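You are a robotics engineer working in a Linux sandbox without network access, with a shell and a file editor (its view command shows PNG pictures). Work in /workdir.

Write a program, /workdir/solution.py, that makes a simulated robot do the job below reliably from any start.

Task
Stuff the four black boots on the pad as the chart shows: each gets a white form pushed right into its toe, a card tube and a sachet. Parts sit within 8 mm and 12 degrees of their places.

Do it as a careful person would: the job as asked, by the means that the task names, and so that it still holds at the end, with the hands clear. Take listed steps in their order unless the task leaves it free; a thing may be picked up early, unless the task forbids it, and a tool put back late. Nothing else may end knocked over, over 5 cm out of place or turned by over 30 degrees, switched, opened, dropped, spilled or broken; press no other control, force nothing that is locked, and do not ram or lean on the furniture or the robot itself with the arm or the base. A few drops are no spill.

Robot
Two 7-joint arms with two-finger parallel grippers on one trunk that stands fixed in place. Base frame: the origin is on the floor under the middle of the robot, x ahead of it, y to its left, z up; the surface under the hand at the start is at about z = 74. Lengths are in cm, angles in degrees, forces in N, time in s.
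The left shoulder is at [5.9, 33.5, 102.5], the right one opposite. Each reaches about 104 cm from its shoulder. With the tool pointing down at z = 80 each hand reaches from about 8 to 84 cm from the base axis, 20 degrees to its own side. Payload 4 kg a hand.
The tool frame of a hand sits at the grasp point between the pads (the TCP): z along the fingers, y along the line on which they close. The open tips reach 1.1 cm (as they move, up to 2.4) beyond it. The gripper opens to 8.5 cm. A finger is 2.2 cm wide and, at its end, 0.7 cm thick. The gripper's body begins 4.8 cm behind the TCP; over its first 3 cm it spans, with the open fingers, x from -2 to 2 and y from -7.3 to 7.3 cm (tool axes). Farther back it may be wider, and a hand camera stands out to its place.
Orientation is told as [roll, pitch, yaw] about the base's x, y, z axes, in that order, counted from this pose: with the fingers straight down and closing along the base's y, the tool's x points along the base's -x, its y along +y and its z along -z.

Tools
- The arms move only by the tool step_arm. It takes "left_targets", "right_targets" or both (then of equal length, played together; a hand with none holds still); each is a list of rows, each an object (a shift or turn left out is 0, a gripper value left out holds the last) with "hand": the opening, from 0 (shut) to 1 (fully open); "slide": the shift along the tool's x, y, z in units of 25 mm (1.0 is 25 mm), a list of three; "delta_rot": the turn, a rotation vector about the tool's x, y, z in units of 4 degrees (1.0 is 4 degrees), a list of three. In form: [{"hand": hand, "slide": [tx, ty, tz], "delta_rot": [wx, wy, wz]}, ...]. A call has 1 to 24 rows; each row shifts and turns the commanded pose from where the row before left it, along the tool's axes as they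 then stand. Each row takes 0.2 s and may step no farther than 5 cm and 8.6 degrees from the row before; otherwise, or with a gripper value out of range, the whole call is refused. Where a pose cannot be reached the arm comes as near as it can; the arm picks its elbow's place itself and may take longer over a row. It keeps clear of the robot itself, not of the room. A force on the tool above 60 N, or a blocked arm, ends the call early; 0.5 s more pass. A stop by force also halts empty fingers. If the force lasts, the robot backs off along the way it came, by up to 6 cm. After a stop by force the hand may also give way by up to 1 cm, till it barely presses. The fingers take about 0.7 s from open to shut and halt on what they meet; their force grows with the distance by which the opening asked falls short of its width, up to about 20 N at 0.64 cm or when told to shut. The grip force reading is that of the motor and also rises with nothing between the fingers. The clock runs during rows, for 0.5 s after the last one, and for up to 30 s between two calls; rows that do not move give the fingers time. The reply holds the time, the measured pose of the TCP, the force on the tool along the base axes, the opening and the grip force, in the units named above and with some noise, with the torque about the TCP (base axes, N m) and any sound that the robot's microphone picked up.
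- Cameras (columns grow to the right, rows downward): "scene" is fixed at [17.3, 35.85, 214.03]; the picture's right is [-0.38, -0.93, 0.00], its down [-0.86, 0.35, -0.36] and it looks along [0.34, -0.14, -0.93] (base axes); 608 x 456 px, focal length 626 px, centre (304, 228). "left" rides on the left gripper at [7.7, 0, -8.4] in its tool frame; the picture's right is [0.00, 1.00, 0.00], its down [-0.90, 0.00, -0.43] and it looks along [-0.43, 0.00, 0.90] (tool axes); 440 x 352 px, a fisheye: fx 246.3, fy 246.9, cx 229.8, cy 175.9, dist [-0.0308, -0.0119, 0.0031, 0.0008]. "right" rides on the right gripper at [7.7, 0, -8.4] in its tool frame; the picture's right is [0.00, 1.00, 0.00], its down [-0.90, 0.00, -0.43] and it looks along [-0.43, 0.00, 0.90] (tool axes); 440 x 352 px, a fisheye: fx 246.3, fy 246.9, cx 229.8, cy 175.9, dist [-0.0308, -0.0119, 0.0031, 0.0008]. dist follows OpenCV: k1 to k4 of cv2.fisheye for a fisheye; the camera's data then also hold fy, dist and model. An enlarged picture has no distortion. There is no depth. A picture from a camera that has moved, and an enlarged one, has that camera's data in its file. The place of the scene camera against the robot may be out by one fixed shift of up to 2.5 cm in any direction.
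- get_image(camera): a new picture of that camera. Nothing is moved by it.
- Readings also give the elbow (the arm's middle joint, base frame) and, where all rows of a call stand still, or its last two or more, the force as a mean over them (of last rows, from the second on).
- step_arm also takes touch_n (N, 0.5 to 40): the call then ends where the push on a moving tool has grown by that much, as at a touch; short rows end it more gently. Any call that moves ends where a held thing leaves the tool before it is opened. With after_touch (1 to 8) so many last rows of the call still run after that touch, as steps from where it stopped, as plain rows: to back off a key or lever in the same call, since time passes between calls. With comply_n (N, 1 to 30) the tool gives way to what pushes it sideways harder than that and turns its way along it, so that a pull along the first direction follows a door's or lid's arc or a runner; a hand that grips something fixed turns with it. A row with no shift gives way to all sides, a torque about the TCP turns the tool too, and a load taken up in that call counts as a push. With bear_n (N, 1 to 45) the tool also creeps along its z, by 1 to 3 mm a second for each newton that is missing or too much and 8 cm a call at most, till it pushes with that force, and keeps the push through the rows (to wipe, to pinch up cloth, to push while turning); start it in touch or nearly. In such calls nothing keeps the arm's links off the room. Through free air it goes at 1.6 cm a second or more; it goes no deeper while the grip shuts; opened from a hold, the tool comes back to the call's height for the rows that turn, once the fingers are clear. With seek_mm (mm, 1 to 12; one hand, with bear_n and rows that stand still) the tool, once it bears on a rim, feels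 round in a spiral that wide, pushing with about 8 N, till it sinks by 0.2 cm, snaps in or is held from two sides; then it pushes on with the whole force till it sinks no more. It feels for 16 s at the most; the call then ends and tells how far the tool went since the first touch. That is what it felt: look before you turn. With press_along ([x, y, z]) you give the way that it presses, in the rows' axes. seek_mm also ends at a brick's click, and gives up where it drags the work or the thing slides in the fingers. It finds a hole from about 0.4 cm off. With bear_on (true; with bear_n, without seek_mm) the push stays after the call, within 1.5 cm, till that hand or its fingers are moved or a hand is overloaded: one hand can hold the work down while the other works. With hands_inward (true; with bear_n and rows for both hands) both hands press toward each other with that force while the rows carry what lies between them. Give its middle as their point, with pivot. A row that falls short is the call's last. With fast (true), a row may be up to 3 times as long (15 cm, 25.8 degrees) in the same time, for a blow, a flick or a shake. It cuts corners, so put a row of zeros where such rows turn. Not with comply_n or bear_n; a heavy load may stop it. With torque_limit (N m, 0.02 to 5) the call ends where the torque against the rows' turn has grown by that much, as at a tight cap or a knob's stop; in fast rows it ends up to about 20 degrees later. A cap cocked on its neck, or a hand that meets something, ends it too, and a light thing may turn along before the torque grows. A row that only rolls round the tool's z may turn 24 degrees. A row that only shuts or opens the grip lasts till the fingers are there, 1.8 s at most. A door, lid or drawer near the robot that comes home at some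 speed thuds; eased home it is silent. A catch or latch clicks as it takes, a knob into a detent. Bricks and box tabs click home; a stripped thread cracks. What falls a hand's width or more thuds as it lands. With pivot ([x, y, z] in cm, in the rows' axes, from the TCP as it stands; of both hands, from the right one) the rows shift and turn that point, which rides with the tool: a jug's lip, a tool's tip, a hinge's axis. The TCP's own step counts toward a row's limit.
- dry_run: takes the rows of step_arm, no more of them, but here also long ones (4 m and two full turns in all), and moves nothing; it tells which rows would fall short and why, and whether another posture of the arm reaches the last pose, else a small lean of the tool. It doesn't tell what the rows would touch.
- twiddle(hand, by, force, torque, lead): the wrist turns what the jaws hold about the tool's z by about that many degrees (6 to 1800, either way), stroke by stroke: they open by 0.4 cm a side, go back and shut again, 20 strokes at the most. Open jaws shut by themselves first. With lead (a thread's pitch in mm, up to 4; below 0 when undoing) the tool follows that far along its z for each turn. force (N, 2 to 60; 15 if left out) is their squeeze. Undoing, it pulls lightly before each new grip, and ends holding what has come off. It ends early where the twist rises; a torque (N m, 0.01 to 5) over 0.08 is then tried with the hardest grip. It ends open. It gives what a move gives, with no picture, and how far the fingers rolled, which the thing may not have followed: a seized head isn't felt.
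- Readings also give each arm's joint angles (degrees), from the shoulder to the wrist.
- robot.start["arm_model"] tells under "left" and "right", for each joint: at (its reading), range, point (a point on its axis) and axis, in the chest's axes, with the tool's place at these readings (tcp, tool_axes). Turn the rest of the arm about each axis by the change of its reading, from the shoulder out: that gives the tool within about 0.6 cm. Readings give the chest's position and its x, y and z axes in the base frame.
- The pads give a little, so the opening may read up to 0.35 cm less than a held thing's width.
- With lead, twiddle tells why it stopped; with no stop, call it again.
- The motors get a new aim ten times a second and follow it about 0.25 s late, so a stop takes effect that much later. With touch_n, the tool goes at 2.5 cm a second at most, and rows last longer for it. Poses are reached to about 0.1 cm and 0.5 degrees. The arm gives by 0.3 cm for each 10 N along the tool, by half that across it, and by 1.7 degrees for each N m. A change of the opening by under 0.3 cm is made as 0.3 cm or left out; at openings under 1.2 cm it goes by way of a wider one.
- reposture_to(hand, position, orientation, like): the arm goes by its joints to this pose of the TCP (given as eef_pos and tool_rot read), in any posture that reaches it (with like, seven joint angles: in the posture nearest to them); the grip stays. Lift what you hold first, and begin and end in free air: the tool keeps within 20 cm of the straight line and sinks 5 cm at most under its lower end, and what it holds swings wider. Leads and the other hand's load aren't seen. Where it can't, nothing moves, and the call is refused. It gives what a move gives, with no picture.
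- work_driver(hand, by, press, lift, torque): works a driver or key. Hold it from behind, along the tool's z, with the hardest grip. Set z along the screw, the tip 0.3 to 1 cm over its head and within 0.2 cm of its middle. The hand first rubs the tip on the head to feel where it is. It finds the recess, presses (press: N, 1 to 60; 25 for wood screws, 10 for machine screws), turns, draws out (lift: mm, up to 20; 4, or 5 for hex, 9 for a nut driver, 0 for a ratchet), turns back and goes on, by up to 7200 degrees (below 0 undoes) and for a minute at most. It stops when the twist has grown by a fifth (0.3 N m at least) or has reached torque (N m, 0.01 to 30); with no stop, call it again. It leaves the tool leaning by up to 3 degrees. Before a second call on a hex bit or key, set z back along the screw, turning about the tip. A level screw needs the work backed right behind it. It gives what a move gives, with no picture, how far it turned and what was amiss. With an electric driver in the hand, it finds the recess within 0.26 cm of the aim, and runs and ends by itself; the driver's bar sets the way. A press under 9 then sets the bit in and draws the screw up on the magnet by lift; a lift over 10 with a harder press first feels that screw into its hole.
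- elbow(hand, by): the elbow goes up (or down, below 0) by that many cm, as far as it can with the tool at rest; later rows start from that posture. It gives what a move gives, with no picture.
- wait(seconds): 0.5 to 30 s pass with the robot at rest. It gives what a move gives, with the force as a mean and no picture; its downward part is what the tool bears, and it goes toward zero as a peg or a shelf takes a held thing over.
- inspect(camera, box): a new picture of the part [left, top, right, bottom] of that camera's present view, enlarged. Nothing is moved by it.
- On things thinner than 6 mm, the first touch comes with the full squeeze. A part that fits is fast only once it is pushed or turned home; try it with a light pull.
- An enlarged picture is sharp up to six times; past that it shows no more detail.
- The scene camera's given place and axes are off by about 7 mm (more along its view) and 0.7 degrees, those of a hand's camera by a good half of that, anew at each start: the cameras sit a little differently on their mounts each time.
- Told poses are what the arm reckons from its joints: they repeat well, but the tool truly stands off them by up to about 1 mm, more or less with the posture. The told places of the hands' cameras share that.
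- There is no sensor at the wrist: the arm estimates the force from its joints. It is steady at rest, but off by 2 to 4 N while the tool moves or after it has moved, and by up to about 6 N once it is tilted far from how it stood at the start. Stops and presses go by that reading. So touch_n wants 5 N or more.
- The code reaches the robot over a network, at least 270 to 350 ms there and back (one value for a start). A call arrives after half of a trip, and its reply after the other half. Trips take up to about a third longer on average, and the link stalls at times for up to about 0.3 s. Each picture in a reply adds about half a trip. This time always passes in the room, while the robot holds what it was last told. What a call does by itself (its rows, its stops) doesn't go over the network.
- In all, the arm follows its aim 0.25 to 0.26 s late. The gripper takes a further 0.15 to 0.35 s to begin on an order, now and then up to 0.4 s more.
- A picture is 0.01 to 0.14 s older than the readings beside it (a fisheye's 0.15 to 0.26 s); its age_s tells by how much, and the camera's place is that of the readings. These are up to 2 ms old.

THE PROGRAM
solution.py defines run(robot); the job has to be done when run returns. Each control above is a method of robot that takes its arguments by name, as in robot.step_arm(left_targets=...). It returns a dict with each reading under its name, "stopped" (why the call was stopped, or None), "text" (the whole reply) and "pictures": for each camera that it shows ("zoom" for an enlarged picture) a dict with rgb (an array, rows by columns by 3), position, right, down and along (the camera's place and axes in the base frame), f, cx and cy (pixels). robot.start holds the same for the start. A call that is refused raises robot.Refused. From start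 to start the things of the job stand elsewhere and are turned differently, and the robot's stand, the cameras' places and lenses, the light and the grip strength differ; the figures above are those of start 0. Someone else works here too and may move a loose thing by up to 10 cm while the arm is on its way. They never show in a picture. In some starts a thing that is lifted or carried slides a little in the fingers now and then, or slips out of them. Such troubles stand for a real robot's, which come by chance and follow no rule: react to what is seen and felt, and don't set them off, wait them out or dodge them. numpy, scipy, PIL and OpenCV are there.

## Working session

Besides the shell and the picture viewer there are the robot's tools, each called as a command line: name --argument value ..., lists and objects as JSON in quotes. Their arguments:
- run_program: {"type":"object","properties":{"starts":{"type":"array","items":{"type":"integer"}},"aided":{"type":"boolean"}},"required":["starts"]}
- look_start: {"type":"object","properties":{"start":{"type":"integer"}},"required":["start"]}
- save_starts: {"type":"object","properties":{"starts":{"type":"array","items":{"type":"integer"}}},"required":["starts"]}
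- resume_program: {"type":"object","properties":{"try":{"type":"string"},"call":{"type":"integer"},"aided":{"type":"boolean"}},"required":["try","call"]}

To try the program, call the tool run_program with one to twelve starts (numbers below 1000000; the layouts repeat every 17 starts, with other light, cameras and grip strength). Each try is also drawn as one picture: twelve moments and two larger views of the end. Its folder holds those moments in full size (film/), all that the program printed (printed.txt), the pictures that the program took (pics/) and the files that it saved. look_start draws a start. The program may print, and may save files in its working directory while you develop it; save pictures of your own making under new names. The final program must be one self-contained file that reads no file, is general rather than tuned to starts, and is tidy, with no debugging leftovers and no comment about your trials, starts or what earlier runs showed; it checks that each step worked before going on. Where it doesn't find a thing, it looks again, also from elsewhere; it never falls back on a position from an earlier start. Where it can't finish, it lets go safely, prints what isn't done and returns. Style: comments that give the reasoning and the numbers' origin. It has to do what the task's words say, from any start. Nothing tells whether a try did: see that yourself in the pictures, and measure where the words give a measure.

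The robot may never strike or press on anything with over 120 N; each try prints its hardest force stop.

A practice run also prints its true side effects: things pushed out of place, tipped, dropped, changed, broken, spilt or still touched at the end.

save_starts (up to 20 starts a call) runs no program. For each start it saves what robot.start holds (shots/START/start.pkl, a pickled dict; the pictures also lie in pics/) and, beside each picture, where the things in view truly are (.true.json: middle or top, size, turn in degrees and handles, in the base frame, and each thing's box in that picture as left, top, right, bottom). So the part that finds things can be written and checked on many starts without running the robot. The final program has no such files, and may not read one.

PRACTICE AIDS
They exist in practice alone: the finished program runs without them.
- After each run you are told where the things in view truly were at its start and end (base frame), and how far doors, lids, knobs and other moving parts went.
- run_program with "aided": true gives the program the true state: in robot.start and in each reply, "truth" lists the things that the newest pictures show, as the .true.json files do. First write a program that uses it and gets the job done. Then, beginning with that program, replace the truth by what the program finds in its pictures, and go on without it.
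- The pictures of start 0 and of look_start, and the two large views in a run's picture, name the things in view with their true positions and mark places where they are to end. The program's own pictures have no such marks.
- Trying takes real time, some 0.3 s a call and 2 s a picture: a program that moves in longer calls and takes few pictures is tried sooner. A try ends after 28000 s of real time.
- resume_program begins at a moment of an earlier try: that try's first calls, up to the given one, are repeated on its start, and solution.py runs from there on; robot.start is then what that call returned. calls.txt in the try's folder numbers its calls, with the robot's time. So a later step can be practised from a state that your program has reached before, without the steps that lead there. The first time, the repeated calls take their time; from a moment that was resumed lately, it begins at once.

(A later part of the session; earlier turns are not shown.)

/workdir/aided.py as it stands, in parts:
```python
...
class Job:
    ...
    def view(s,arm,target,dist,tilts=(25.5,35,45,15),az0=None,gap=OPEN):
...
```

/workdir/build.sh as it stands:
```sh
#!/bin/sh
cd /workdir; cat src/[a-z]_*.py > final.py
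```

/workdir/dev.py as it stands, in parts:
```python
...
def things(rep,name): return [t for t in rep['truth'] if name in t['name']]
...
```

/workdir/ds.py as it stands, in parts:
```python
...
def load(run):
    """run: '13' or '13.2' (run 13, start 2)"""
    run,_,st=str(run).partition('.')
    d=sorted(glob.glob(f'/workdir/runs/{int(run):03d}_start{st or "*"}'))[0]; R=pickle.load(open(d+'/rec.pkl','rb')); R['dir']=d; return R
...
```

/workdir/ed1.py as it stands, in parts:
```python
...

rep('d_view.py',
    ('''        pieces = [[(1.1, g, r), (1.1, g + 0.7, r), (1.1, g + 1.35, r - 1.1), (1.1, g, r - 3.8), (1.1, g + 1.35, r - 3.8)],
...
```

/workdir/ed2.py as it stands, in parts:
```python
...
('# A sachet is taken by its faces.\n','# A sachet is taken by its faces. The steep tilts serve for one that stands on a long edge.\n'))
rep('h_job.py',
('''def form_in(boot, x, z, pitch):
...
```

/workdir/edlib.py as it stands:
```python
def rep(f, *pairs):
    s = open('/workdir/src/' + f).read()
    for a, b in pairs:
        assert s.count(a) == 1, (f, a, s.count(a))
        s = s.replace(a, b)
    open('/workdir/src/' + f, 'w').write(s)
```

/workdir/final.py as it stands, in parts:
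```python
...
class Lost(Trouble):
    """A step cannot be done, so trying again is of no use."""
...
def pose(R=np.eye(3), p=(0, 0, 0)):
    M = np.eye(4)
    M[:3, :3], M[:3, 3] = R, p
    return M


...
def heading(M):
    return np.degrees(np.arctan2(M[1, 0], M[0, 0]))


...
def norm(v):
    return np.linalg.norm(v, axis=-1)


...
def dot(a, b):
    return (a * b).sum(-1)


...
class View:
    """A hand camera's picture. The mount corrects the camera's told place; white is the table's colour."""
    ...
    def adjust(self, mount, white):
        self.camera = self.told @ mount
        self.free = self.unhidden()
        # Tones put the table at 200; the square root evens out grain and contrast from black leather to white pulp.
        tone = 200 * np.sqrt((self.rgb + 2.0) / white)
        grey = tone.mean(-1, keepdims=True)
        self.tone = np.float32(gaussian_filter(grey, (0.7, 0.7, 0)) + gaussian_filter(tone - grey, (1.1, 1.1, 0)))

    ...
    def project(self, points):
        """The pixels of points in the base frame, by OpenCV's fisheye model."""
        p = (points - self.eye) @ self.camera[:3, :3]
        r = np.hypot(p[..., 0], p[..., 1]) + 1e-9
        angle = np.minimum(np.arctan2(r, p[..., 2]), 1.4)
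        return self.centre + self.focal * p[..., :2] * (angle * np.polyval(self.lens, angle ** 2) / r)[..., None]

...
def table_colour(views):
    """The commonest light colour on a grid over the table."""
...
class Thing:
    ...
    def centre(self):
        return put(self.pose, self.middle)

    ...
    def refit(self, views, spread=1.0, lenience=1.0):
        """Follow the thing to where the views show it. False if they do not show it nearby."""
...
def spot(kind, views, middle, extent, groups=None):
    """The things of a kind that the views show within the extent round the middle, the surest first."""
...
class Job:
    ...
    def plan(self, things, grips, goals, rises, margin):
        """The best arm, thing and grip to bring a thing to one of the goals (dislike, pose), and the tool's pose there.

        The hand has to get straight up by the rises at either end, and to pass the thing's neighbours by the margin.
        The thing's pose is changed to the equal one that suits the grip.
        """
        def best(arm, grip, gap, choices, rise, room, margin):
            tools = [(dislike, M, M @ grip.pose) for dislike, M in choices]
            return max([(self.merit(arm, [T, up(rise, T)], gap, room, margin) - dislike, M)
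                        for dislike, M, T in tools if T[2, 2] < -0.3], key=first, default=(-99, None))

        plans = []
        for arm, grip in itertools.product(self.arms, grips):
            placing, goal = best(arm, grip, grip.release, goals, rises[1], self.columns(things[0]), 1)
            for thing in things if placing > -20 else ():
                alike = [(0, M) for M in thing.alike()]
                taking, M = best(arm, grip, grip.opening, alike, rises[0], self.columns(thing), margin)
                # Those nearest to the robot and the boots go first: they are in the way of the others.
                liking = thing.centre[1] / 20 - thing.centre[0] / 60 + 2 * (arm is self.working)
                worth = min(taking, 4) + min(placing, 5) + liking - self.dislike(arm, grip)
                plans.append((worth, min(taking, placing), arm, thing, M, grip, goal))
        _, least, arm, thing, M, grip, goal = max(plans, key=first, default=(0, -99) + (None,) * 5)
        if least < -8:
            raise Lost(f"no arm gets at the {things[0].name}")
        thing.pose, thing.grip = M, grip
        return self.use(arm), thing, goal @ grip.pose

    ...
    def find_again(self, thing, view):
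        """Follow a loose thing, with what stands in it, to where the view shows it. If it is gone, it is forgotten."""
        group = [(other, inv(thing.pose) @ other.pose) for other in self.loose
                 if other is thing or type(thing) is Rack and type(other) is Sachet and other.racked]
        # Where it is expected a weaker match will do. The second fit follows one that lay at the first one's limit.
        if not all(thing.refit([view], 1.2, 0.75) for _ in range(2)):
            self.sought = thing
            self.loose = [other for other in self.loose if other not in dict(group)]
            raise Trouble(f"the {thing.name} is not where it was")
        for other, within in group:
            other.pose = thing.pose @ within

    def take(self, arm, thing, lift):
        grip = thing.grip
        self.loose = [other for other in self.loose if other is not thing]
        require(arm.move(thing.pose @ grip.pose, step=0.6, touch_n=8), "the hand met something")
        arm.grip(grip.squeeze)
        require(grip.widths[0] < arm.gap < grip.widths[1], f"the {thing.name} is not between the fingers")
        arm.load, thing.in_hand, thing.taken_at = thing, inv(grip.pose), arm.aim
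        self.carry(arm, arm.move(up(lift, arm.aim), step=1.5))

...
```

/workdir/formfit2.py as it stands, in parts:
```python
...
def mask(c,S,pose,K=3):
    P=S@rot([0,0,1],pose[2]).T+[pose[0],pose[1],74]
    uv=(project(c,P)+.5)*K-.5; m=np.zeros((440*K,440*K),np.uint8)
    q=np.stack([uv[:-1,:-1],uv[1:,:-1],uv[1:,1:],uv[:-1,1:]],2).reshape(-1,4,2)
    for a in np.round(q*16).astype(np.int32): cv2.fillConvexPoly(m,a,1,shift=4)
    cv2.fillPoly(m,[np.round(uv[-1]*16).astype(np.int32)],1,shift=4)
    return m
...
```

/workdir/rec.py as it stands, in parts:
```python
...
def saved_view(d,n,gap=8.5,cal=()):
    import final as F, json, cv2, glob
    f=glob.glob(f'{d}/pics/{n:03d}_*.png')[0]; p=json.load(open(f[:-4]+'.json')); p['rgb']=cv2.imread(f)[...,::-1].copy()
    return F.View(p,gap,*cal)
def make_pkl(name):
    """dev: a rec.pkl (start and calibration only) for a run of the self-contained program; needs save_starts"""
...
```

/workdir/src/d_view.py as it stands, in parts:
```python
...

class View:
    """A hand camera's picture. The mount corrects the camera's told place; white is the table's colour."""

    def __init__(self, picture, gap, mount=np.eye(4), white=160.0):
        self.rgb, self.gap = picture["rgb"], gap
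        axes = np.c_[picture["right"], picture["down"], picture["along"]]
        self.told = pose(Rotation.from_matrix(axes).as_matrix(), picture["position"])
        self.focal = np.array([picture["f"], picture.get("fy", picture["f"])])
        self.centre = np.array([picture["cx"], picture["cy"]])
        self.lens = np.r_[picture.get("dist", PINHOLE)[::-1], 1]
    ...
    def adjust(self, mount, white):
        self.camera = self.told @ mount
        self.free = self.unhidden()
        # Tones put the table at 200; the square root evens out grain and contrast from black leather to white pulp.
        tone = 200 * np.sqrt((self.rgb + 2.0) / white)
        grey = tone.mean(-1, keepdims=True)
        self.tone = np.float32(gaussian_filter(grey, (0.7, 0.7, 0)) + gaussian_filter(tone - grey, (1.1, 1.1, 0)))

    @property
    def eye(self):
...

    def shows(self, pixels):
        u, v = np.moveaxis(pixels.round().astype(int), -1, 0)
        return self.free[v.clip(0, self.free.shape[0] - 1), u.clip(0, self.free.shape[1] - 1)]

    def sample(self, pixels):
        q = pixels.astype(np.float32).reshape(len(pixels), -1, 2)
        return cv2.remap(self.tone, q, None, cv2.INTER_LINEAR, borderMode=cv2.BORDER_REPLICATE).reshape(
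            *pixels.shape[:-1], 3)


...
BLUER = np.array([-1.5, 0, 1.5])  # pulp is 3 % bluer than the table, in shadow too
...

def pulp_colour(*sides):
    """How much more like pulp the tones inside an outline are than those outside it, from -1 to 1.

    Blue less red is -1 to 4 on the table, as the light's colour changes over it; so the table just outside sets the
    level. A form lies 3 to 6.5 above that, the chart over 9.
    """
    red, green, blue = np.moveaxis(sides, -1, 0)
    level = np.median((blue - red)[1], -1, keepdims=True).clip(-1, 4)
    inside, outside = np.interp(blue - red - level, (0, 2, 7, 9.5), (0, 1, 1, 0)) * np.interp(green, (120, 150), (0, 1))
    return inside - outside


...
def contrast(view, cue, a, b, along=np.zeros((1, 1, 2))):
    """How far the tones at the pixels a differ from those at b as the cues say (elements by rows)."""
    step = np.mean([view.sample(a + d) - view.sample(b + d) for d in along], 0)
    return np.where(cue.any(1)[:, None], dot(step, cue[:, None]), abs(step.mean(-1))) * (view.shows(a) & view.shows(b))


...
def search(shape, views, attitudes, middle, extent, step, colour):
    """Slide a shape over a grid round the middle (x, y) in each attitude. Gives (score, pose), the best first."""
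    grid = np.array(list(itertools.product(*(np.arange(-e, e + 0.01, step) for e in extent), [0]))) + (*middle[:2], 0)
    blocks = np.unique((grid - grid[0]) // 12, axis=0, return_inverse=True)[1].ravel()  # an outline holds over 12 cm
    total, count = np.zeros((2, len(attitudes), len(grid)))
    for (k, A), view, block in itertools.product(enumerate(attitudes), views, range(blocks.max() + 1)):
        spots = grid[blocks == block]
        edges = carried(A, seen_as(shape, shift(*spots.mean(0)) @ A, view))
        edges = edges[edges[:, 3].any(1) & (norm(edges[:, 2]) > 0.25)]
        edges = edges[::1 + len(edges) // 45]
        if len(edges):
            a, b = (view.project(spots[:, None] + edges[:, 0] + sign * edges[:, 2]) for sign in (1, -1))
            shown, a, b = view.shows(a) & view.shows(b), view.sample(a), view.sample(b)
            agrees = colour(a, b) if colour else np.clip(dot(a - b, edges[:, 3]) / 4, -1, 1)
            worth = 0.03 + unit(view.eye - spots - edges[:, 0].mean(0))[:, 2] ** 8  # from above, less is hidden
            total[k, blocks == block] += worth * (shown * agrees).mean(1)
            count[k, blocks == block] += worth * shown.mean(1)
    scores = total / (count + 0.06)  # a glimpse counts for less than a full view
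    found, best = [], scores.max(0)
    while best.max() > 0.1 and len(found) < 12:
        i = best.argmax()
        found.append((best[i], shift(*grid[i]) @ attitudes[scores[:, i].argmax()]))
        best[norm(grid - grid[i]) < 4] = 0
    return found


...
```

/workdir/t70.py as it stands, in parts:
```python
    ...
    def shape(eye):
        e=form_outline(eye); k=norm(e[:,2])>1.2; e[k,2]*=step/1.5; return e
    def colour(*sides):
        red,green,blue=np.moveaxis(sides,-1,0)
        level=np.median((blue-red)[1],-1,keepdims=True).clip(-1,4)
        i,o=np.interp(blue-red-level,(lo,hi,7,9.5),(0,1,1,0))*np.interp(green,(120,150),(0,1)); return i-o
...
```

View /workdir/v/a.png

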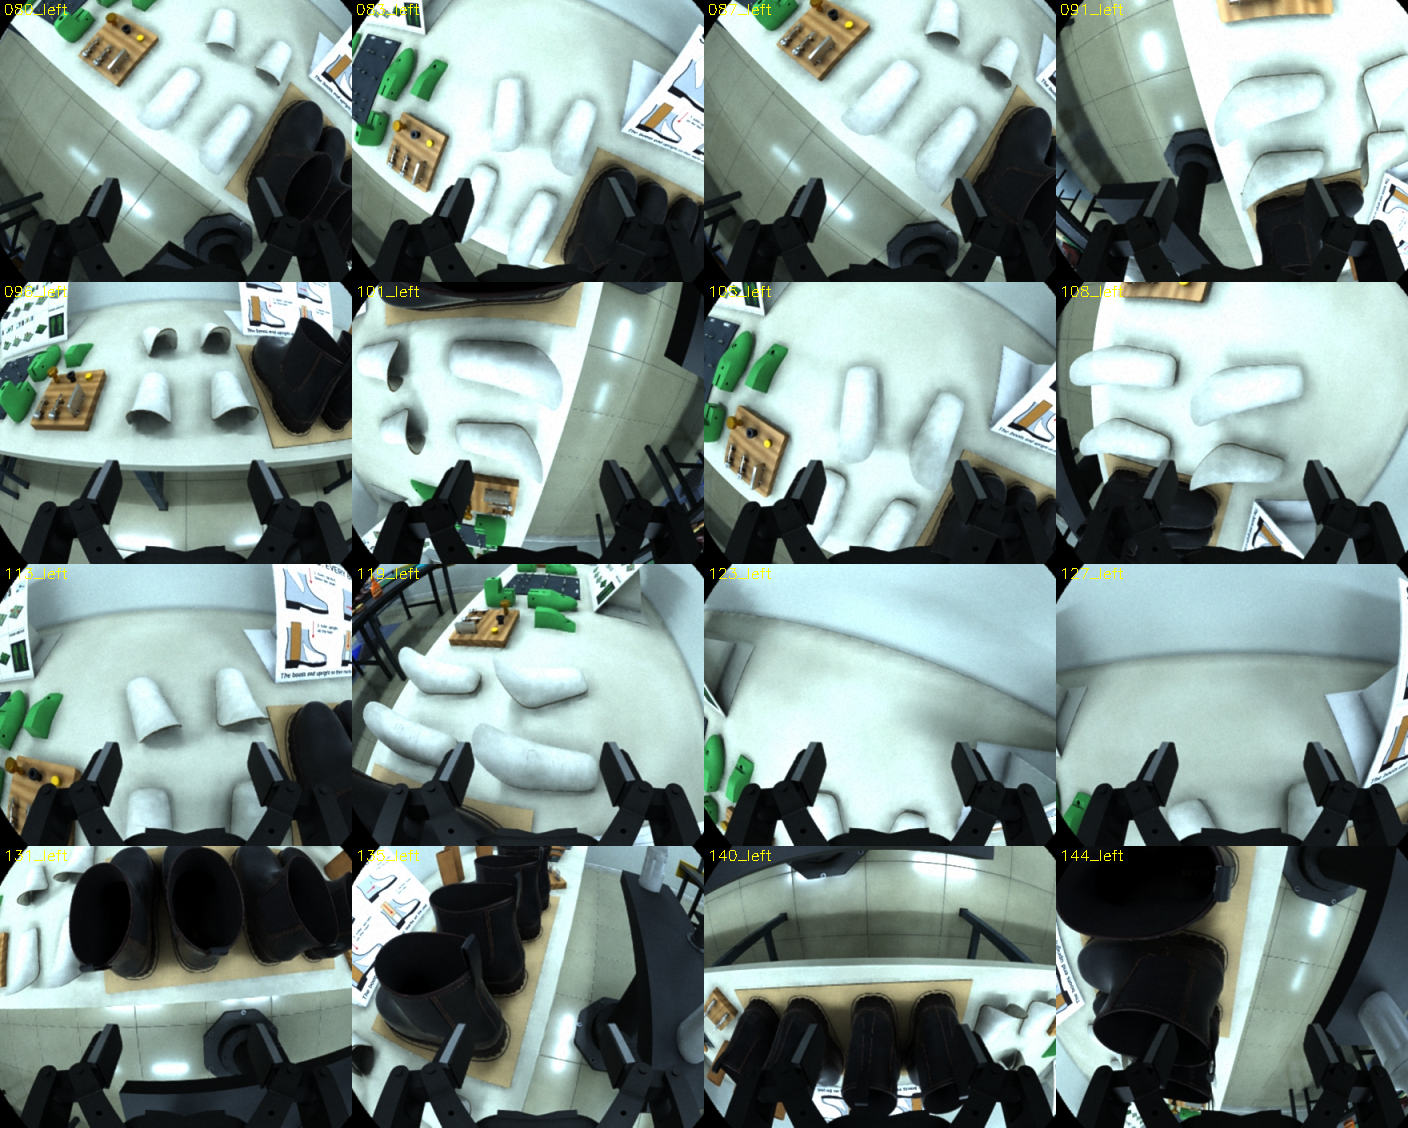

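```bash
cd /workdir && cat t71.py; cat mkforms.py; cat t73.py; cat scan.py; sed -n '/^class Thing/,/^class Form/p' src/f_things.py | head -30; sed -n '/^def rack_outline/,$p' src/e_shapes.py; sed -n 1,22p src/f_things.py
```

```text
import pickle,numpy as np,rec,json,glob,sys,importlib,final as F
from final import *
from multiprocessing import Pool
D=pickle.load(open('formset.pkl','rb'))
STS=eval(sys.argv[1]) if len(sys.argv)>1 else sorted(D)
def one(st):
    e=D[st]; V=[rec.saved_view(e['d'],n,8.5,e['cal']) for n in e['ns']]; T=np.array(e['forms'])
    found=spot(Form,V,np.add(e['pad'][:2],(2,38)),(32,22))
    tr=[min([(norm(f.pose[:2,3]-t[:2]),abs(heading(f.pose)-t[2]),f.score) for f in found[:4]],default=(9,0,0)) for t in T]
    fa=[(round(float(f.score),2),*f.pose[:2,3].round().tolist()) for f in found if norm(f.pose[:2,3]-T[:,:2]).min()>3]
    return f"{st}: err {max(t[0] for t in tr):.1f} {max(t[1] for t in tr):.0f} score {min(t[2] for t in tr):.2f} {fa or ''}"
if __name__=='__main__': print(' | '.join(Pool(2).map(one,STS)))
"""dev: data set for the form search: the left survey and the two looks, per start"""
import glob,json,pickle,re,os,numpy as np,rec,sys
from final import *
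LAY={}
for s in range(17):
    T=json.load(open(f'shots/{s}/pics/000_scene.true.json')); T=T if isinstance(T,list) else T['things']
    LAY[s]=T
D=pickle.load(open('formset.pkl','rb')) if os.path.exists('formset.pkl') else {}
for d in sorted(glob.glob('runs/0*_start*'),reverse=True):
    run,st=int(d[5:8]),int(d.split('start')[1])
    if run<36 or st in D: continue
    fs=sorted(glob.glob(d+'/pics/*_left.json'))[1:]
    if len(fs)<12: continue
    ns=[int(f.split('/')[-1].split('_')[0]) for f in fs]; P=[json.load(open(f))['position'] for f in fs]
    pad=[t for t in LAY[st%17] if 'pad' in t['name']][0]['centre']
    extra=[n for n,p in zip(ns[6:13],P[6:13]) if p[2]>113 and p[1]>pad[1]+25][:2]
    if len(extra)<2 or ns[0]>70: continue
    cal=calibrate([rec.saved_view(d,n) for n in ns[:6]])
    D[st]=dict(d=d,ns=ns[:6]+extra,cal=cal,pad=pad,forms=[(*t['centre'][:2],t['yaw']) for t in LAY[st%17] if 'form' in t['name']])
pickle.dump(D,open('formset.pkl','wb')); print(len(D),sorted(D))
"""regression of the form search on recorded rummages"""
import pickle,numpy as np,glob,re,sys,os,importlib
from multiprocessing import Pool
def cases():
    C=[]
    for d in sorted(glob.glob('runs/0*/rec.pkl')):
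        if int(d[5:8])<33 or not os.path.exists(d.replace('rec.pkl','log.txt')): continue
        txt=open(d.replace('rec.pkl','log.txt')).read()
        ms=[(int(m[1]),[float(x) for x in m[2].split()]) for m in re.finditer(r'\[(\d+)\] rummage \[([^\]]*)\](.*)',txt) if 'form' in m[3] or (not m[3].strip() and float(m[2].split()[1])>30)]
        if not ms: continue
        R=pickle.load(open(d,'rb'))
        for n,p in ms:
            E=[e for e in R['log'] if n-45<e['n']<=n and e['name']=='get_image']; out=[]
            for e in E[::-1]:
                if 'rummage' not in e['tag'] or len(out)==4: break
                out.append(e)
            if out and out[0]['truth']:
                T={tuple(t['centre']):t for e in out for t in e['truth'] or [] if 'form' in t['name']}
                C.append((d[5:-8],n,p,[(s,e['pics'][s],e['read'][s+'_finger_gap'],R['cal'][s]) for e in out[::-1] for s in e['pics']],list(T.values())))
    return C
if not os.path.exists('rumset.pkl'): pickle.dump(cases(),open('rumset.pkl','wb'))
C=pickle.load(open('rumset.pkl','rb'))
def one(c):
    name,n,p,pics,T=c; res=[]
    for mod in sys.argv[1].split(','):
        F=importlib.import_module(mod); V=[F.View(pic,gap,*cal) for s,pic,gap,cal in pics]
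        found=F.spot(F.Form,V,p,(16,16),F.Form.fallen); cs=[F.put(f.pose,(0,0,4.9)) for f in found]
        want=[t for t in T if abs(np.subtract(t['centre'][:2],p[:2])).max()<14 and not 81<t['centre'][2]]
        ok=[min([(F.norm(c-t['centre']),f.score) for c,f in zip(cs,found)],default=(99,0)) for t in want]
        fa=[f.score for c,f in zip(cs,found) if min([F.norm(c-t['centre']) for t in T],default=99)>3]
        res.append(' '.join(f"{'t' if t['tilt']>10 else ''}{s:.2f}" if e<1.5 else f"MISS{e:.0f}t{t['tilt']}" for (e,s),t in zip(ok,want))+''.join(f' FALSE{s:.2f}' for s in fa))
    return f'{name} {n}: '+' || '.join(res)
if __name__=='__main__':
    print(len(C)); print('\n'.join(Pool(2).map(one,C[-int(sys.argv[2]):],1)))
"""dev: light and camera statistics of saved starts"""
import pickle,glob,numpy as np,cv2,sys,os
from final import *
def stats(st):
    S=pickle.load(open(f'shots/{st}/start.pkl','rb')); P=S['pictures']; out=[]
    for side in ('left','right'):
        v=View(P[side],8.5); w=table_colour([v]); g=v.rgb.astype(np.float32).mean(-1)
        flat_=(abs(cv2.GaussianBlur(g,(0,0),3)-w.mean())<15)&v.free
        noise=1.48*np.median(abs(g-cv2.GaussianBlur(g,(0,0),1.5))[flat_])/w.mean()*100
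        c=(v.rgb[...,2].astype(np.float32)-v.rgb[...,0]); cn=1.48*np.median(abs(cv2.GaussianBlur(c,(0,0),1.1)-cv2.GaussianBlur(c,(0,0),4))[flat_])/w.mean()*100
        gx=np.hypot(*np.gradient(g)); gs=np.hypot(*np.gradient(cv2.GaussianBlur(g,(0,0),2))); k=gs>np.percentile(gs,99)
        out+=[w[1],100*(w[2]/w[0]-1),noise,cn,np.percentile(gx[k],80)/gs[k].mean()]
    p=P['scene']; R=np.c_[p['right'],p['down'],p['along']]
    G=np.array([(x,y,74) for x in range(38,85) for y in list(range(-45,-8))+list(range(45,75))]); q=(G-p['position'])@R
    uv=(q[:,:2]/q[:,2:]*p['f']+(p['cx'],p['cy'])).round().astype(int); ok=(uv>0).all(1)&(uv<(608,456)).all(1)
    c=cv2.GaussianBlur(p['rgb'].astype(np.float32),(0,0),1.5)[uv[ok,1],uv[ok,0]]; c=c[c[:,1]>0.7*np.percentile(c[:,1],85)]; b=100*np.log(c[:,2]/c[:,0]); m=np.median(b); c=c[abs(b-m)<4]; b=b[abs(b-m)<4]
    return out+[np.percentile(b,85)-np.percentile(b,15),np.percentile(c[:,1],90)/np.percentile(c[:,1],10),np.median(c[:,1]),m]
D=pickle.load(open('scan.pkl','rb')) if os.path.exists('scan.pkl') else {}
for d in glob.glob('shots/*'):
    st=int(d[6:])
    if st not in D: D[st]=stats(st)
pickle.dump(D,open('scan.pkl','wb')); ks=np.array(sorted(D)); A=np.array([D[k] for k in ks])
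print(len(ks))
for i,n in enumerate('Lwhite Lcast Lnoise Lcnoise Lsharp Rwhite Rcast Rnoise Rcnoise Rsharp gradB gradV sceneV sceneB'.split()):
    o=A[:,i].argsort(); f=lambda ix:' '.join(f'{ks[j]}:{A[j,i]:.3g}' for j in ix); print(n,'|',f(o[:4]),'| med',f'{np.median(A[:,i]):.3g}','|',f(o[-4:]),'| 122:',f'{D[122][i]:.3g}')
class Thing:
    """Something on the table. Its class tells how it looks and lies, and how much room it takes."""
    shape = colour = None
    standing, fallen = [], []  # attitudes: the usual ones, and groups of those in which it may land if dropped
    wobble = 0  # degrees by which it may lie off a fallen attitude
    middle, hull, apart = (0, 0, 0), None, 0  # points in its own frame; two finds nearer than apart are one thing
    hint, sure = 0.5, 0.5  # the search score worth a fit, and the match that settles it: above those of false finds

    def __init__(self, M):
        self.pose, self.score = M, 0
        self.grip = self.in_hand = self.taken_at = None

    @property
    def name(self):
        return type(self).__name__.lower()

    @property
    def centre(self):
        return put(self.pose, self.middle)

    @property
    def upright(self):
        return self.pose[2, 2] > 0.97

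    def columns(self):
        """The room that it takes, as upright columns (x, y, radius, top)."""
        points = put(self.pose, self.hull)
        return np.c_[points[:, :2], np.full(len(points), 0.4), points[:, 2]]

    def refit(self, views, spread=1.0, lenience=1.0):
def rack_outline(eye):
    """The rack's frame lies on the table, x along its slots."""
    a, b, top = 6.95, 4.47, 2.16  # half its length, half its width, its height
    edges = []
    for x, y in SLOTS:
        mirror = np.diag([np.sign(x), np.sign(y), 1, 1])
        end, flank = np.where(put(mirror, eye)[:2] > (a, b), 0, top)  # of a side that shows, the foot is the outline
        quarter = [segment((a, 0, end), (a, b, end), -0.6 * X, BROWNER, 4),
                   segment((0, b, flank), (a, b, flank), -0.6 * Y, BROWNER, 6)]
        edges += [carried(mirror, e) for e in quarter]
        for k in (-1, 1):
            edges += [segment((x - 2.13, y + 0.5 * k, top), (x + 2.13, y + 0.5 * k, top), 0.1 * k * Y, LIGHTER, 4),
                      segment((x + 2.13 * k, y - 0.5, top), (x + 2.13 * k, y + 0.5, top), 0.1 * k * X, LIGHTER, 2)]
    return np.vstack(edges)


# A sachet is a pillow of 4 x 0.8 x 5.2 cm. Its frame lies in its lower seam, x along that.
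PILLOW = np.array([*itertools.product((-2, 2), [0], (0, 5.2)),
                   *itertools.product((-0.8, 0.8), (-0.36, 0.36), (1.3, 3.9))])


def sachet_outline(eye):
    """The hull of its corners, as the eye sees them."""
    sight = unit(2.6 * Z - eye)
    seen = (PILLOW - eye) @ axes_along(sight, np.roll(sight, 1) * (1, -1, 2))
    corners = PILLOW[cv2.convexHull(np.float32(seen[:, :2] / seen[:, 2:]), returnPoints=False)[:, 0]]
    edges = []
    for a, b in zip(corners, np.roll(corners, 1, 0)):
        across = np.cross(b - a, sight)
        inward = unit(across) * np.sign(dot(across, 2.6 * Z - a))
        edges += [segment(a, b, step * inward, cue, 1 + int(1.5 * norm(across)))
                  for step, cue in ((0.35, BLUER), (0.2, EITHER))]
    return np.vstack(edges)


# ---------------------------------------------------------------- the things

def turned(rest, yaws):
    """A resting attitude, turned about the vertical by each of the yaws."""
    return [spin(yaw * Z) @ rest for yaw in yaws]


def resting(height, roll=0, pitch=0):
    return shift(z=TABLE + height) @ spin(pitch * Y) @ spin(roll * X)


class Thing:
    """Something on the table. Its class tells how it looks and lies, and how much room it takes."""
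    shape = colour = None
    standing, fallen = [], []  # attitudes: the usual ones, and groups of those in which it may land if dropped
    wobble = 0  # degrees by which it may lie off a fallen attitude
    middle, hull, apart = (0, 0, 0), None, 0  # points in its own frame; two finds nearer than apart are one thing
    hint, sure = 0.5, 0.5  # the search score worth a fit, and the match that settles it: above those of false finds

    def __init__(self, M):
```

```bash
cd /workdir && python -c "
import rec,pickle,numpy as np,final as F
rec.make_pkl('064_start247')
R=pickle.load(open('runs/064_start247/rec.pkl','rb')); print(R['cal'])
import cv2
for n in (80,83,87,91,105):
    v=rec.saved_view('runs/064_start247',n,cal=R['cal']['left'])
    for p in ((46.7,53,78),(46.1,67.1,78),(68.4,53.7,78),(66.4,68.1,78),(48,60,74),(57,60,74),(68,61,74),(80,60,74),(40,75,74)):
        u,w=v.project(np.array(p)).round().astype(int)
        if 3<u<436 and 3<w<348: print(n,p,v.rgb[w-2:w+3,u-2:u+3].reshape(-1,3).mean(0).round(), v.tone[w,u].round(1))
"
```

```text
{'left': (array([[ 9.99996312e-01, -1.00959672e-03, -2.52112269e-03,
        -1.33117257e-02],
       [ 9.95830599e-04,  9.99984622e-01, -5.45561223e-03,
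        -1.99278828e-01],
       [ 2.52659189e-03,  5.45308150e-03,  9.99981940e-01,
        -2.59267237e-01],
       [ 0.00000000e+00,  0.00000000e+00,  0.00000000e+00,
         1.00000000e+00]]), array([206.56226018, 225.1298873 , 222.36831029])), 'right': (array([[ 9.99991300e-01, -4.11690481e-03,  6.72154938e-04,
        -2.47617094e-01],
       [ 4.12106961e-03,  9.99971555e-01, -6.31707166e-03,
        -4.16409987e-01],
       [-6.46129036e-04,  6.31978670e-03,  9.99979821e-01,
         2.76826768e-01],
       [ 0.00000000e+00,  0.00000000e+00,  0.00000000e+00,
         1.00000000e+00]]), array([202.87135433, 208.85634847, 196.97086128]))}
80 (46.7, 53, 78) [238. 254. 254.] [215.8 213.1 214.8]
80 (46.1, 67.1, 78) [254. 254. 254.] [222.9 213.6 215. ]
80 (68.4, 53.7, 78) [244. 254. 254.] [217.9 213.3 214.7]
80 (66.4, 68.1, 78) [248. 253. 254.] [219.3 212.5 213.9]
80 (48, 60, 74) [233. 253. 251.] [214.  213.4 213.9]
80 (57, 60, 74) [238. 254. 255.] [215.7 213.7 215. ]
80 (68, 61, 74) [228. 249. 245.] [211.9 211.9 211.8]
80 (80, 60, 74) [220. 241. 234.] [207.6 207.8 206.5]
80 (40, 75, 74) [240. 254. 254.] [216.5 213.3 214.8]
83 (46.7, 53, 78) [250. 255. 255.] [221.3 213.7 215. ]
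83 (46.1, 67.1, 78) [74. 83. 86.] [107.4 109.9 112.6]
83 (68.4, 53.7, 78) [250. 254. 254.] [220.6 212.8 214.2]
83 (66.4, 68.1, 78) [254. 254. 254.] [221.8 212.6 213.8]
83 (48, 60, 74) [237. 254. 254.] [215.7 213.7 215. ]
83 (57, 60, 74) [251. 254. 254.] [222.2 213.8 215.1]
83 (68, 61, 74) [234. 254. 253.] [213.9 213.5 214.4]
83 (80, 60, 74) [232. 253. 248.] [212.7 212.9 212.1]
83 (40, 75, 74) [71. 80. 82.] [ 95.   98.8 101.1]
87 (46.7, 53, 78) [238. 255. 255.] [215.4 213.5 214.8]
87 (46.1, 67.1, 78) [253. 254. 254.] [222.4 213.2 214.6]
87 (68.4, 53.7, 78) [237. 254. 254.] [214.2 212.7 214.2]
87 (66.4, 68.1, 78) [245. 255. 254.] [218.1 213.4 214.6]
87 (48, 60, 74) [228. 249. 246.] [210.8 211.2 211. ]
87 (57, 60, 74) [235. 254. 254.] [213.7 213.1 214.2]
87 (68, 61, 74) [220. 240. 236.] [207.6 207.5 206.9]
87 (80, 60, 74) [218. 238. 232.] [206.9 206.8 205.8]
87 (40, 75, 74) [233. 253. 251.] [213.6 213.1 213.5]
91 (46.7, 53, 78) [231. 253. 254.] [211.7 212.4 213.7]
91 (46.1, 67.1, 78) [240. 254. 254.] [216.7 213.7 215. ]
91 (68.4, 53.7, 78) [254. 254. 254.] [222.7 213.1 214.7]
91 (66.4, 68.1, 78) [254. 254. 254.] [222.3 213.  214.4]
91 (48, 60, 74) [208. 230. 227.] [201.8 203.1 203. ]
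91 (57, 60, 74) [246. 254. 254.] [219.2 213.4 214.7]
91 (68, 61, 74) [248. 254. 254.] [219.7 213.4 214.7]
91 (40, 75, 74) [255. 254. 254.] [223.  213.5 214.9]
105 (46.7, 53, 78) [243. 254. 254.] [217.7 213.2 214.4]
105 (46.1, 67.1, 78) [167. 175. 177.] [183.6 180.8 183. ]
105 (68.4, 53.7, 78) [235. 255. 255.] [215.  213.8 215.1]
105 (66.4, 68.1, 78) [251. 255. 255.] [221.1 213.3 214.7]
105 (48, 60, 74) [233. 254. 253.] [213.9 213.6 214.8]
105 (57, 60, 74) [242. 253. 254.] [217.7 213.1 214.6]
105 (68, 61, 74) [225. 246. 243.] [209.9 210.1 210.4]
105 (80, 60, 74) [226. 246. 241.] [210.3 209.9 209. ]
105 (40, 75, 74) [33. 39. 40.] [79.8 82.9 84.9]
```

```bash
cd /workdir && python -c "
import cv2,numpy as np,glob
ims=[]
for n in (80,83,87,105,108,91):
    im=cv2.imread(glob.glob(f'runs/064_start247/pics/{n:03d}_*.png')[0])[...,2].astype(float)
    ims.append(np.clip((im-150)/105*255,0,255).astype(np.uint8))
cv2.imwrite('v/a.png',np.vstack([np.hstack(ims[:3]),np.hstack(ims[3:])]))
"; python - <<'E'
import pickle,numpy as np
D=pickle.load(open('/workdir/scan.pkl','rb'))
for i,n in ((0,'L'),(5,'R')):
    a=np.array([(D[k][i],k) for k in D]); a=a[a[:,0].argsort()]
    print(n,np.percentile(a[:,0],[5,25,50,75,90,95]).round(),[(int(k),int(v)) for v,k in a[-14:]])
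F=pickle.load(open('/workdir/formset.pkl','rb'))
print(sorted([(int(e['cal'][1].max()),k) for k,e in F.items()])[-14:])
E
```

```text
L [143. 162. 174. 187. 203. 210.] [(303, 205), (305, 207), (204, 208), (221, 208), (288, 209), (321, 210), (295, 211), (2, 213), (11, 213), (300, 216), (254, 217), (323, 221), (203, 237), (247, 239)]
R [145. 162. 173. 187. 198. 207.] [(317, 202), (306, 203), (254, 203), (281, 204), (247, 207), (200, 207), (212, 209), (105, 212), (311, 213), (5, 216), (2, 217), (11, 223), (321, 224), (210, 235)]
[(189, 4), (190, 104), (193, 103), (193, 118), (196, 10), (200, 109), (201, 111), (202, 119), (203, 108), (203, 122), (205, 114), (206, 113), (208, 2), (215, 107)]
```

View /workdir/v/a.png

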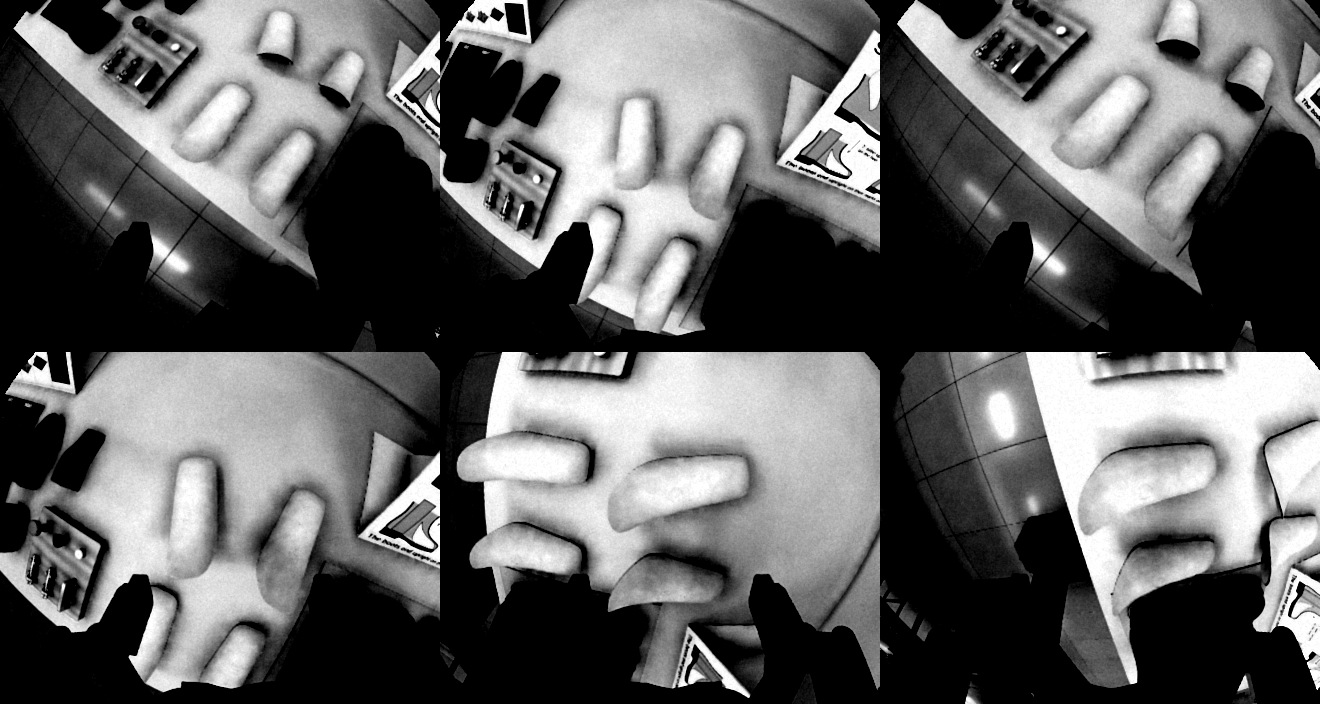

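```bash
cd /workdir && cp final.py final_064.py && rm -rf src_old64 && cp -r src src_old64 && python mkforms.py && cat > t74.py <<'E'
"""form search in stock-taking with simulated over-exposure: t74.py module level [starts]"""
import pickle,numpy as np,rec,json,glob,sys,importlib,cv2
from multiprocessing import Pool
F=importlib.import_module(sys.argv[1]); LV=float(sys.argv[2])
D=pickle.load(open('formset.pkl','rb'))
STS=eval(sys.argv[3]) if len(sys.argv)>3 else sorted(D)
def views(e,lv):
    g=lv/e['cal'][1].max() if lv else 1; V=[]
    for n in e['ns']:
        f=glob.glob(f"{e['d']}/pics/{n:03d}_*.png")[0]; p=json.load(open(f[:-4]+'.json')); p['rgb']=np.clip(cv2.imread(f)[...,::-1]*float(g),0,255).round().astype(np.uint8)
        V.append(F.View(p,8.5,*e['cal']))
    w=F.table_colour(V[:6])
    for v in V: v.adjust(e['cal'][0],w)
    return V
def one(st):
    e=D[st]; V=views(e,LV); T=np.array(e['forms'])
    found=F.spot(F.Form,V,np.add(e['pad'][:2],(2,38)),(32,22))
    found=[f for f in found if not (f.centre[0]-e['pad'][0]>23 and f.centre[1]-e['pad'][1]<31) and abs(f.centre[1]-e['pad'][1])<57]
    tr=[min([(F.norm(f.pose[:2,3]-t[:2]),abs(F.heading(f.pose)-t[2]),f.score) for f in found[:4]],default=(9,0,0)) for t in T]
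    fa=[(round(float(f.score),2),*f.pose[:2,3].round().tolist()) for f in found if F.norm(f.pose[:2,3]-T[:,:2]).min()>3]
    ok=[t for t in tr if t[0]<3]
    return len(ok),len(fa),f"{st}: {len(ok)} {max([t[0] for t in ok],default=0):.1f} {max([t[1] for t in ok],default=0):.0f} s{min([t[2] for t in ok],default=0):.2f} {fa or ''}"
if __name__=='__main__':
    R=Pool(2).map(one,STS,1); print(' | '.join(r[2] for r in R)); print('found',sum(r[0] for r in R),'of',4*len(R),'false',sum(r[1] for r in R))
E
export OMP_NUM_THREADS=1; time python t74.py final_064 230 "sorted(D)[::4]+[247]"; python t74.py final_064 0 "[247]"
```

```text
53 [1, 2, 4, 5, 7, 8, 9, 10, 12, 13, 15, 51, 52, 53, 54, 56, 58, 60, 62, 64, 66, 67, 103, 104, 105, 106, 107, 108, 109, 110, 111, 112, 113, 114, 115, 116, 117, 118, 119, 120, 121, 122, 247, 250, 263, 264, 275, 281, 298, 300, 302, 321, 329]
1: 3 0.3 1 s0.58  | 7: 4 0.3 1 s0.43  | 12: 4 0.2 1 s0.44  | 52: 4 0.3 1 s0.46 [(0.39, 43.0, 67.0)] | 58: 4 0.3 0 s0.45  | 66: 4 0.2 1 s0.38  | 105: 4 0.4 1 s0.45  | 109: 3 0.2 0 s0.49  | 113: 4 0.4 0 s0.52  | 117: 4 0.4 0 s0.41  | 121: 3 0.2 1 s0.53  | 263: 3 0.4 0 s0.42  | 298: 4 0.4 1 s0.43  | 329: 4 0.3 1 s0.60  | 247: 1 0.2 0 s0.50 
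found 53 of 60 false 1
247: 1 0.2 0 s0.50 
found 1 of 4 false 0
real	2m3.854s
user	3m47.077s
sys	0m8.602s
```

```bash
cd /workdir && python - <<'E'
from edlib import rep
rep('d_view.py',
('''        tone = 200 * np.sqrt((self.rgb + 2.0) / white)
        grey = tone.mean(-1, keepdims=True)
''','''        tone = 200 * np.sqrt((self.rgb + 2.0) / white)
        self.glare = gaussian_filter(self.rgb.max(-1), 1) >= 251  # a channel is at its end, so the colour is lost
        tone[self.glare] = tone[self.glare].max(-1, keepdims=True)
        grey = tone.mean(-1, keepdims=True)
'''),
('''    def shows(self, pixels):
        u, v = np.moveaxis(pixels.round().astype(int), -1, 0)
        return self.free[v.clip(0, self.free.shape[0] - 1), u.clip(0, self.free.shape[1] - 1)]
''','''    def shows(self, pixels):
        return pick(self.free, pixels)
'''),
('''class View:
''','''def pick(mask, pixels):
    u, v = np.moveaxis(pixels.round().astype(int), -1, 0)
    return mask[v.clip(0, mask.shape[0] - 1), u.clip(0, mask.shape[1] - 1)]


class View:
'''),
('''def pulp_colour(*sides):''','''def pulp_colour(glare, *sides):'''),
('''    level. A form lies 3 to 6.5 above that, the chart over 9.
''','''    level. A form lies 3 to 6.5 above that, the chart over 9. Where glare takes its colour, it is still lighter than
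    the shadow round it.
'''),
('''    return inside - outside
''','''    return np.where(glare, np.clip((green[0] - green[1]) / 8, -1, 1), inside - outside)
'''),
('''    return np.where(cue.any(1)[:, None], dot(step, cue[:, None]), abs(step.mean(-1))) * (view.shows(a) & view.shows(b))
''','''    either = ~cue.any(1)[:, None] | (cue == BLUER).all(1)[:, None] & pick(view.glare, a)
    return np.where(either, abs(step.mean(-1)), dot(step, cue[:, None])) * (view.shows(a) & view.shows(b))
'''),
('''            shown, a, b = view.shows(a) & view.shows(b), view.sample(a), view.sample(b)
            agrees = colour(a, b) if colour else''','''            shown, glare, a, b = view.shows(a) & view.shows(b), pick(view.glare, a), view.sample(a), view.sample(b)
            agrees = colour(glare, a, b) if colour else'''))
E
./build.sh; export OMP_NUM_THREADS=1; python t74.py final 230 "sorted(D)[::4]+[247]"; python t74.py final 250 "sorted(D)[::4]"; python t74.py final 0 "[247]"
```

```text
1: 4 0.3 1 s0.46  | 7: 4 0.3 2 s0.42  | 12: 4 0.1 2 s0.45  | 52: 4 0.3 1 s0.45  | 58: 4 0.3 1 s0.45  | 66: 4 0.2 1 s0.38  | 105: 4 0.5 1 s0.45  | 109: 4 0.3 1 s0.49  | 113: 4 0.4 0 s0.53  | 117: 4 0.4 1 s0.44  | 121: 4 0.2 1 s0.55  | 263: 4 0.4 1 s0.44  | 298: 4 0.4 1 s0.45  | 329: 4 0.3 1 s0.60  | 247: 4 0.4 1 s0.44 
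found 60 of 60 false 0
1: 3 0.4 1 s0.64 [(0.37, 43.0, 68.0)] | 7: 3 0.3 1 s0.56  | 12: 4 0.2 1 s0.49  | 52: 4 0.3 1 s0.47  | 58: 4 0.4 0 s0.44  | 66: 3 0.1 0 s0.44  | 105: 4 0.4 1 s0.44  | 109: 3 0.2 1 s0.53  | 113: 4 0.5 1 s0.55  | 117: 2 0.3 0 s0.44  | 121: 4 0.1 1 s0.57  | 263: 4 0.7 0 s0.49  | 298: 4 0.5 0 s0.49  | 329: 4 0.2 1 s0.61 
found 50 of 56 false 1
247: 4 0.5 0 s0.41 
found 4 of 4 false 0
```

```bash
cd /workdir && python - <<'E'
from edlib import rep
rep('h_job.py',
('''        if least < -8:
            raise Lost("no arm gets at the form")
''','''        if least < -8:
            self.forget(form)  # it may have been made out wrongly
            raise Lost("no arm gets at the form")
'''),
('''        if not all(thing.refit([view], 1.2, 0.75) for _ in range(2)):
            self.sought = thing
            self.loose = [other for other in self.loose if other not in dict(group)]
            raise''','''        if not all(thing.refit([view], 1.2, 0.75) for _ in range(2)):
            self.forget(thing, *dict(group))
            raise'''),
('''    def take(self, arm, thing, lift):''','''    def forget(self, *things):
        """The first of these is looked for afresh when the robot recovers."""
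        self.sought = things[0]
        self.loose = [other for other in self.loose if other not in things]

    def take(self, arm, thing, lift):'''))
E
./build.sh && cp final.py solution.py; export OMP_NUM_THREADS=1; timeout 570 python t74.py final 0
```

```text
1: 4 0.3 1 s0.41  | 2: 4 0.7 1 s0.44  | 4: 4 0.3 1 s0.44  | 5: 4 0.4 1 s0.37  | 7: 4 0.3 1 s0.43  | 8: 4 0.4 2 s0.40  | 9: 4 0.4 1 s0.41  | 10: 4 0.3 1 s0.52  | 12: 4 0.2 1 s0.45  | 13: 4 0.3 1 s0.47  | 15: 4 0.3 1 s0.40  | 51: 4 0.4 1 s0.47  | 52: 4 0.3 1 s0.45 [(0.38, 43.0, 67.0)] | 53: 4 0.5 1 s0.37  | 54: 4 0.4 1 s0.36  | 56: 4 0.3 0 s0.44  | 58: 4 0.3 0 s0.45  | 60: 4 0.4 0 s0.40  | 62: 4 0.4 0 s0.49  | 64: 4 0.3 1 s0.44  | 66: 4 0.2 1 s0.38  | 67: 4 0.4 1 s0.45  | 103: 4 0.3 1 s0.37  | 104: 4 0.3 1 s0.43  | 105: 4 0.4 1 s0.48  | 106: 4 0.3 1 s0.42  | 107: 4 0.4 1 s0.51  | 108: 4 0.5 1 s0.44  | 109: 4 0.3 0 s0.50  | 110: 4 0.4 0 s0.45  | 111: 4 0.3 0 s0.47  | 112: 4 0.3 1 s0.50  | 113: 4 0.4 0 s0.53  | 114: 4 0.4 1 s0.39  | 115: 4 0.4 0 s0.48  | 116: 4 0.5 1 s0.44  | 117: 4 0.4 0 s0.42  | 118: 4 0.4 1 s0.42  | 119: 4 0.3 1 s0.48  | 120: 4 0.2 1 s0.41  | 121: 4 0.1 1 s0.54  | 122: 4 0.5 0 s0.47  | 247: 4 0.5 0 s0.41  | 250: 4 0.3 1 s0.46  | 263: 4 0.4 0 s0.44  | 264: 4 0.3 1 s0.35  | 275: 4 0.3 0 s0.53  | 281: 4 0.4 0 s0.40  | 298: 4 0.4 1 s0.42  | 300: 4 0.5 0 s0.39  | 302: 4 0.3 1 s0.56  | 321: 4 0.3 1 s0.40  | 329: 4 0.3 1 s0.59 
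found 212 of 212 false 1
```

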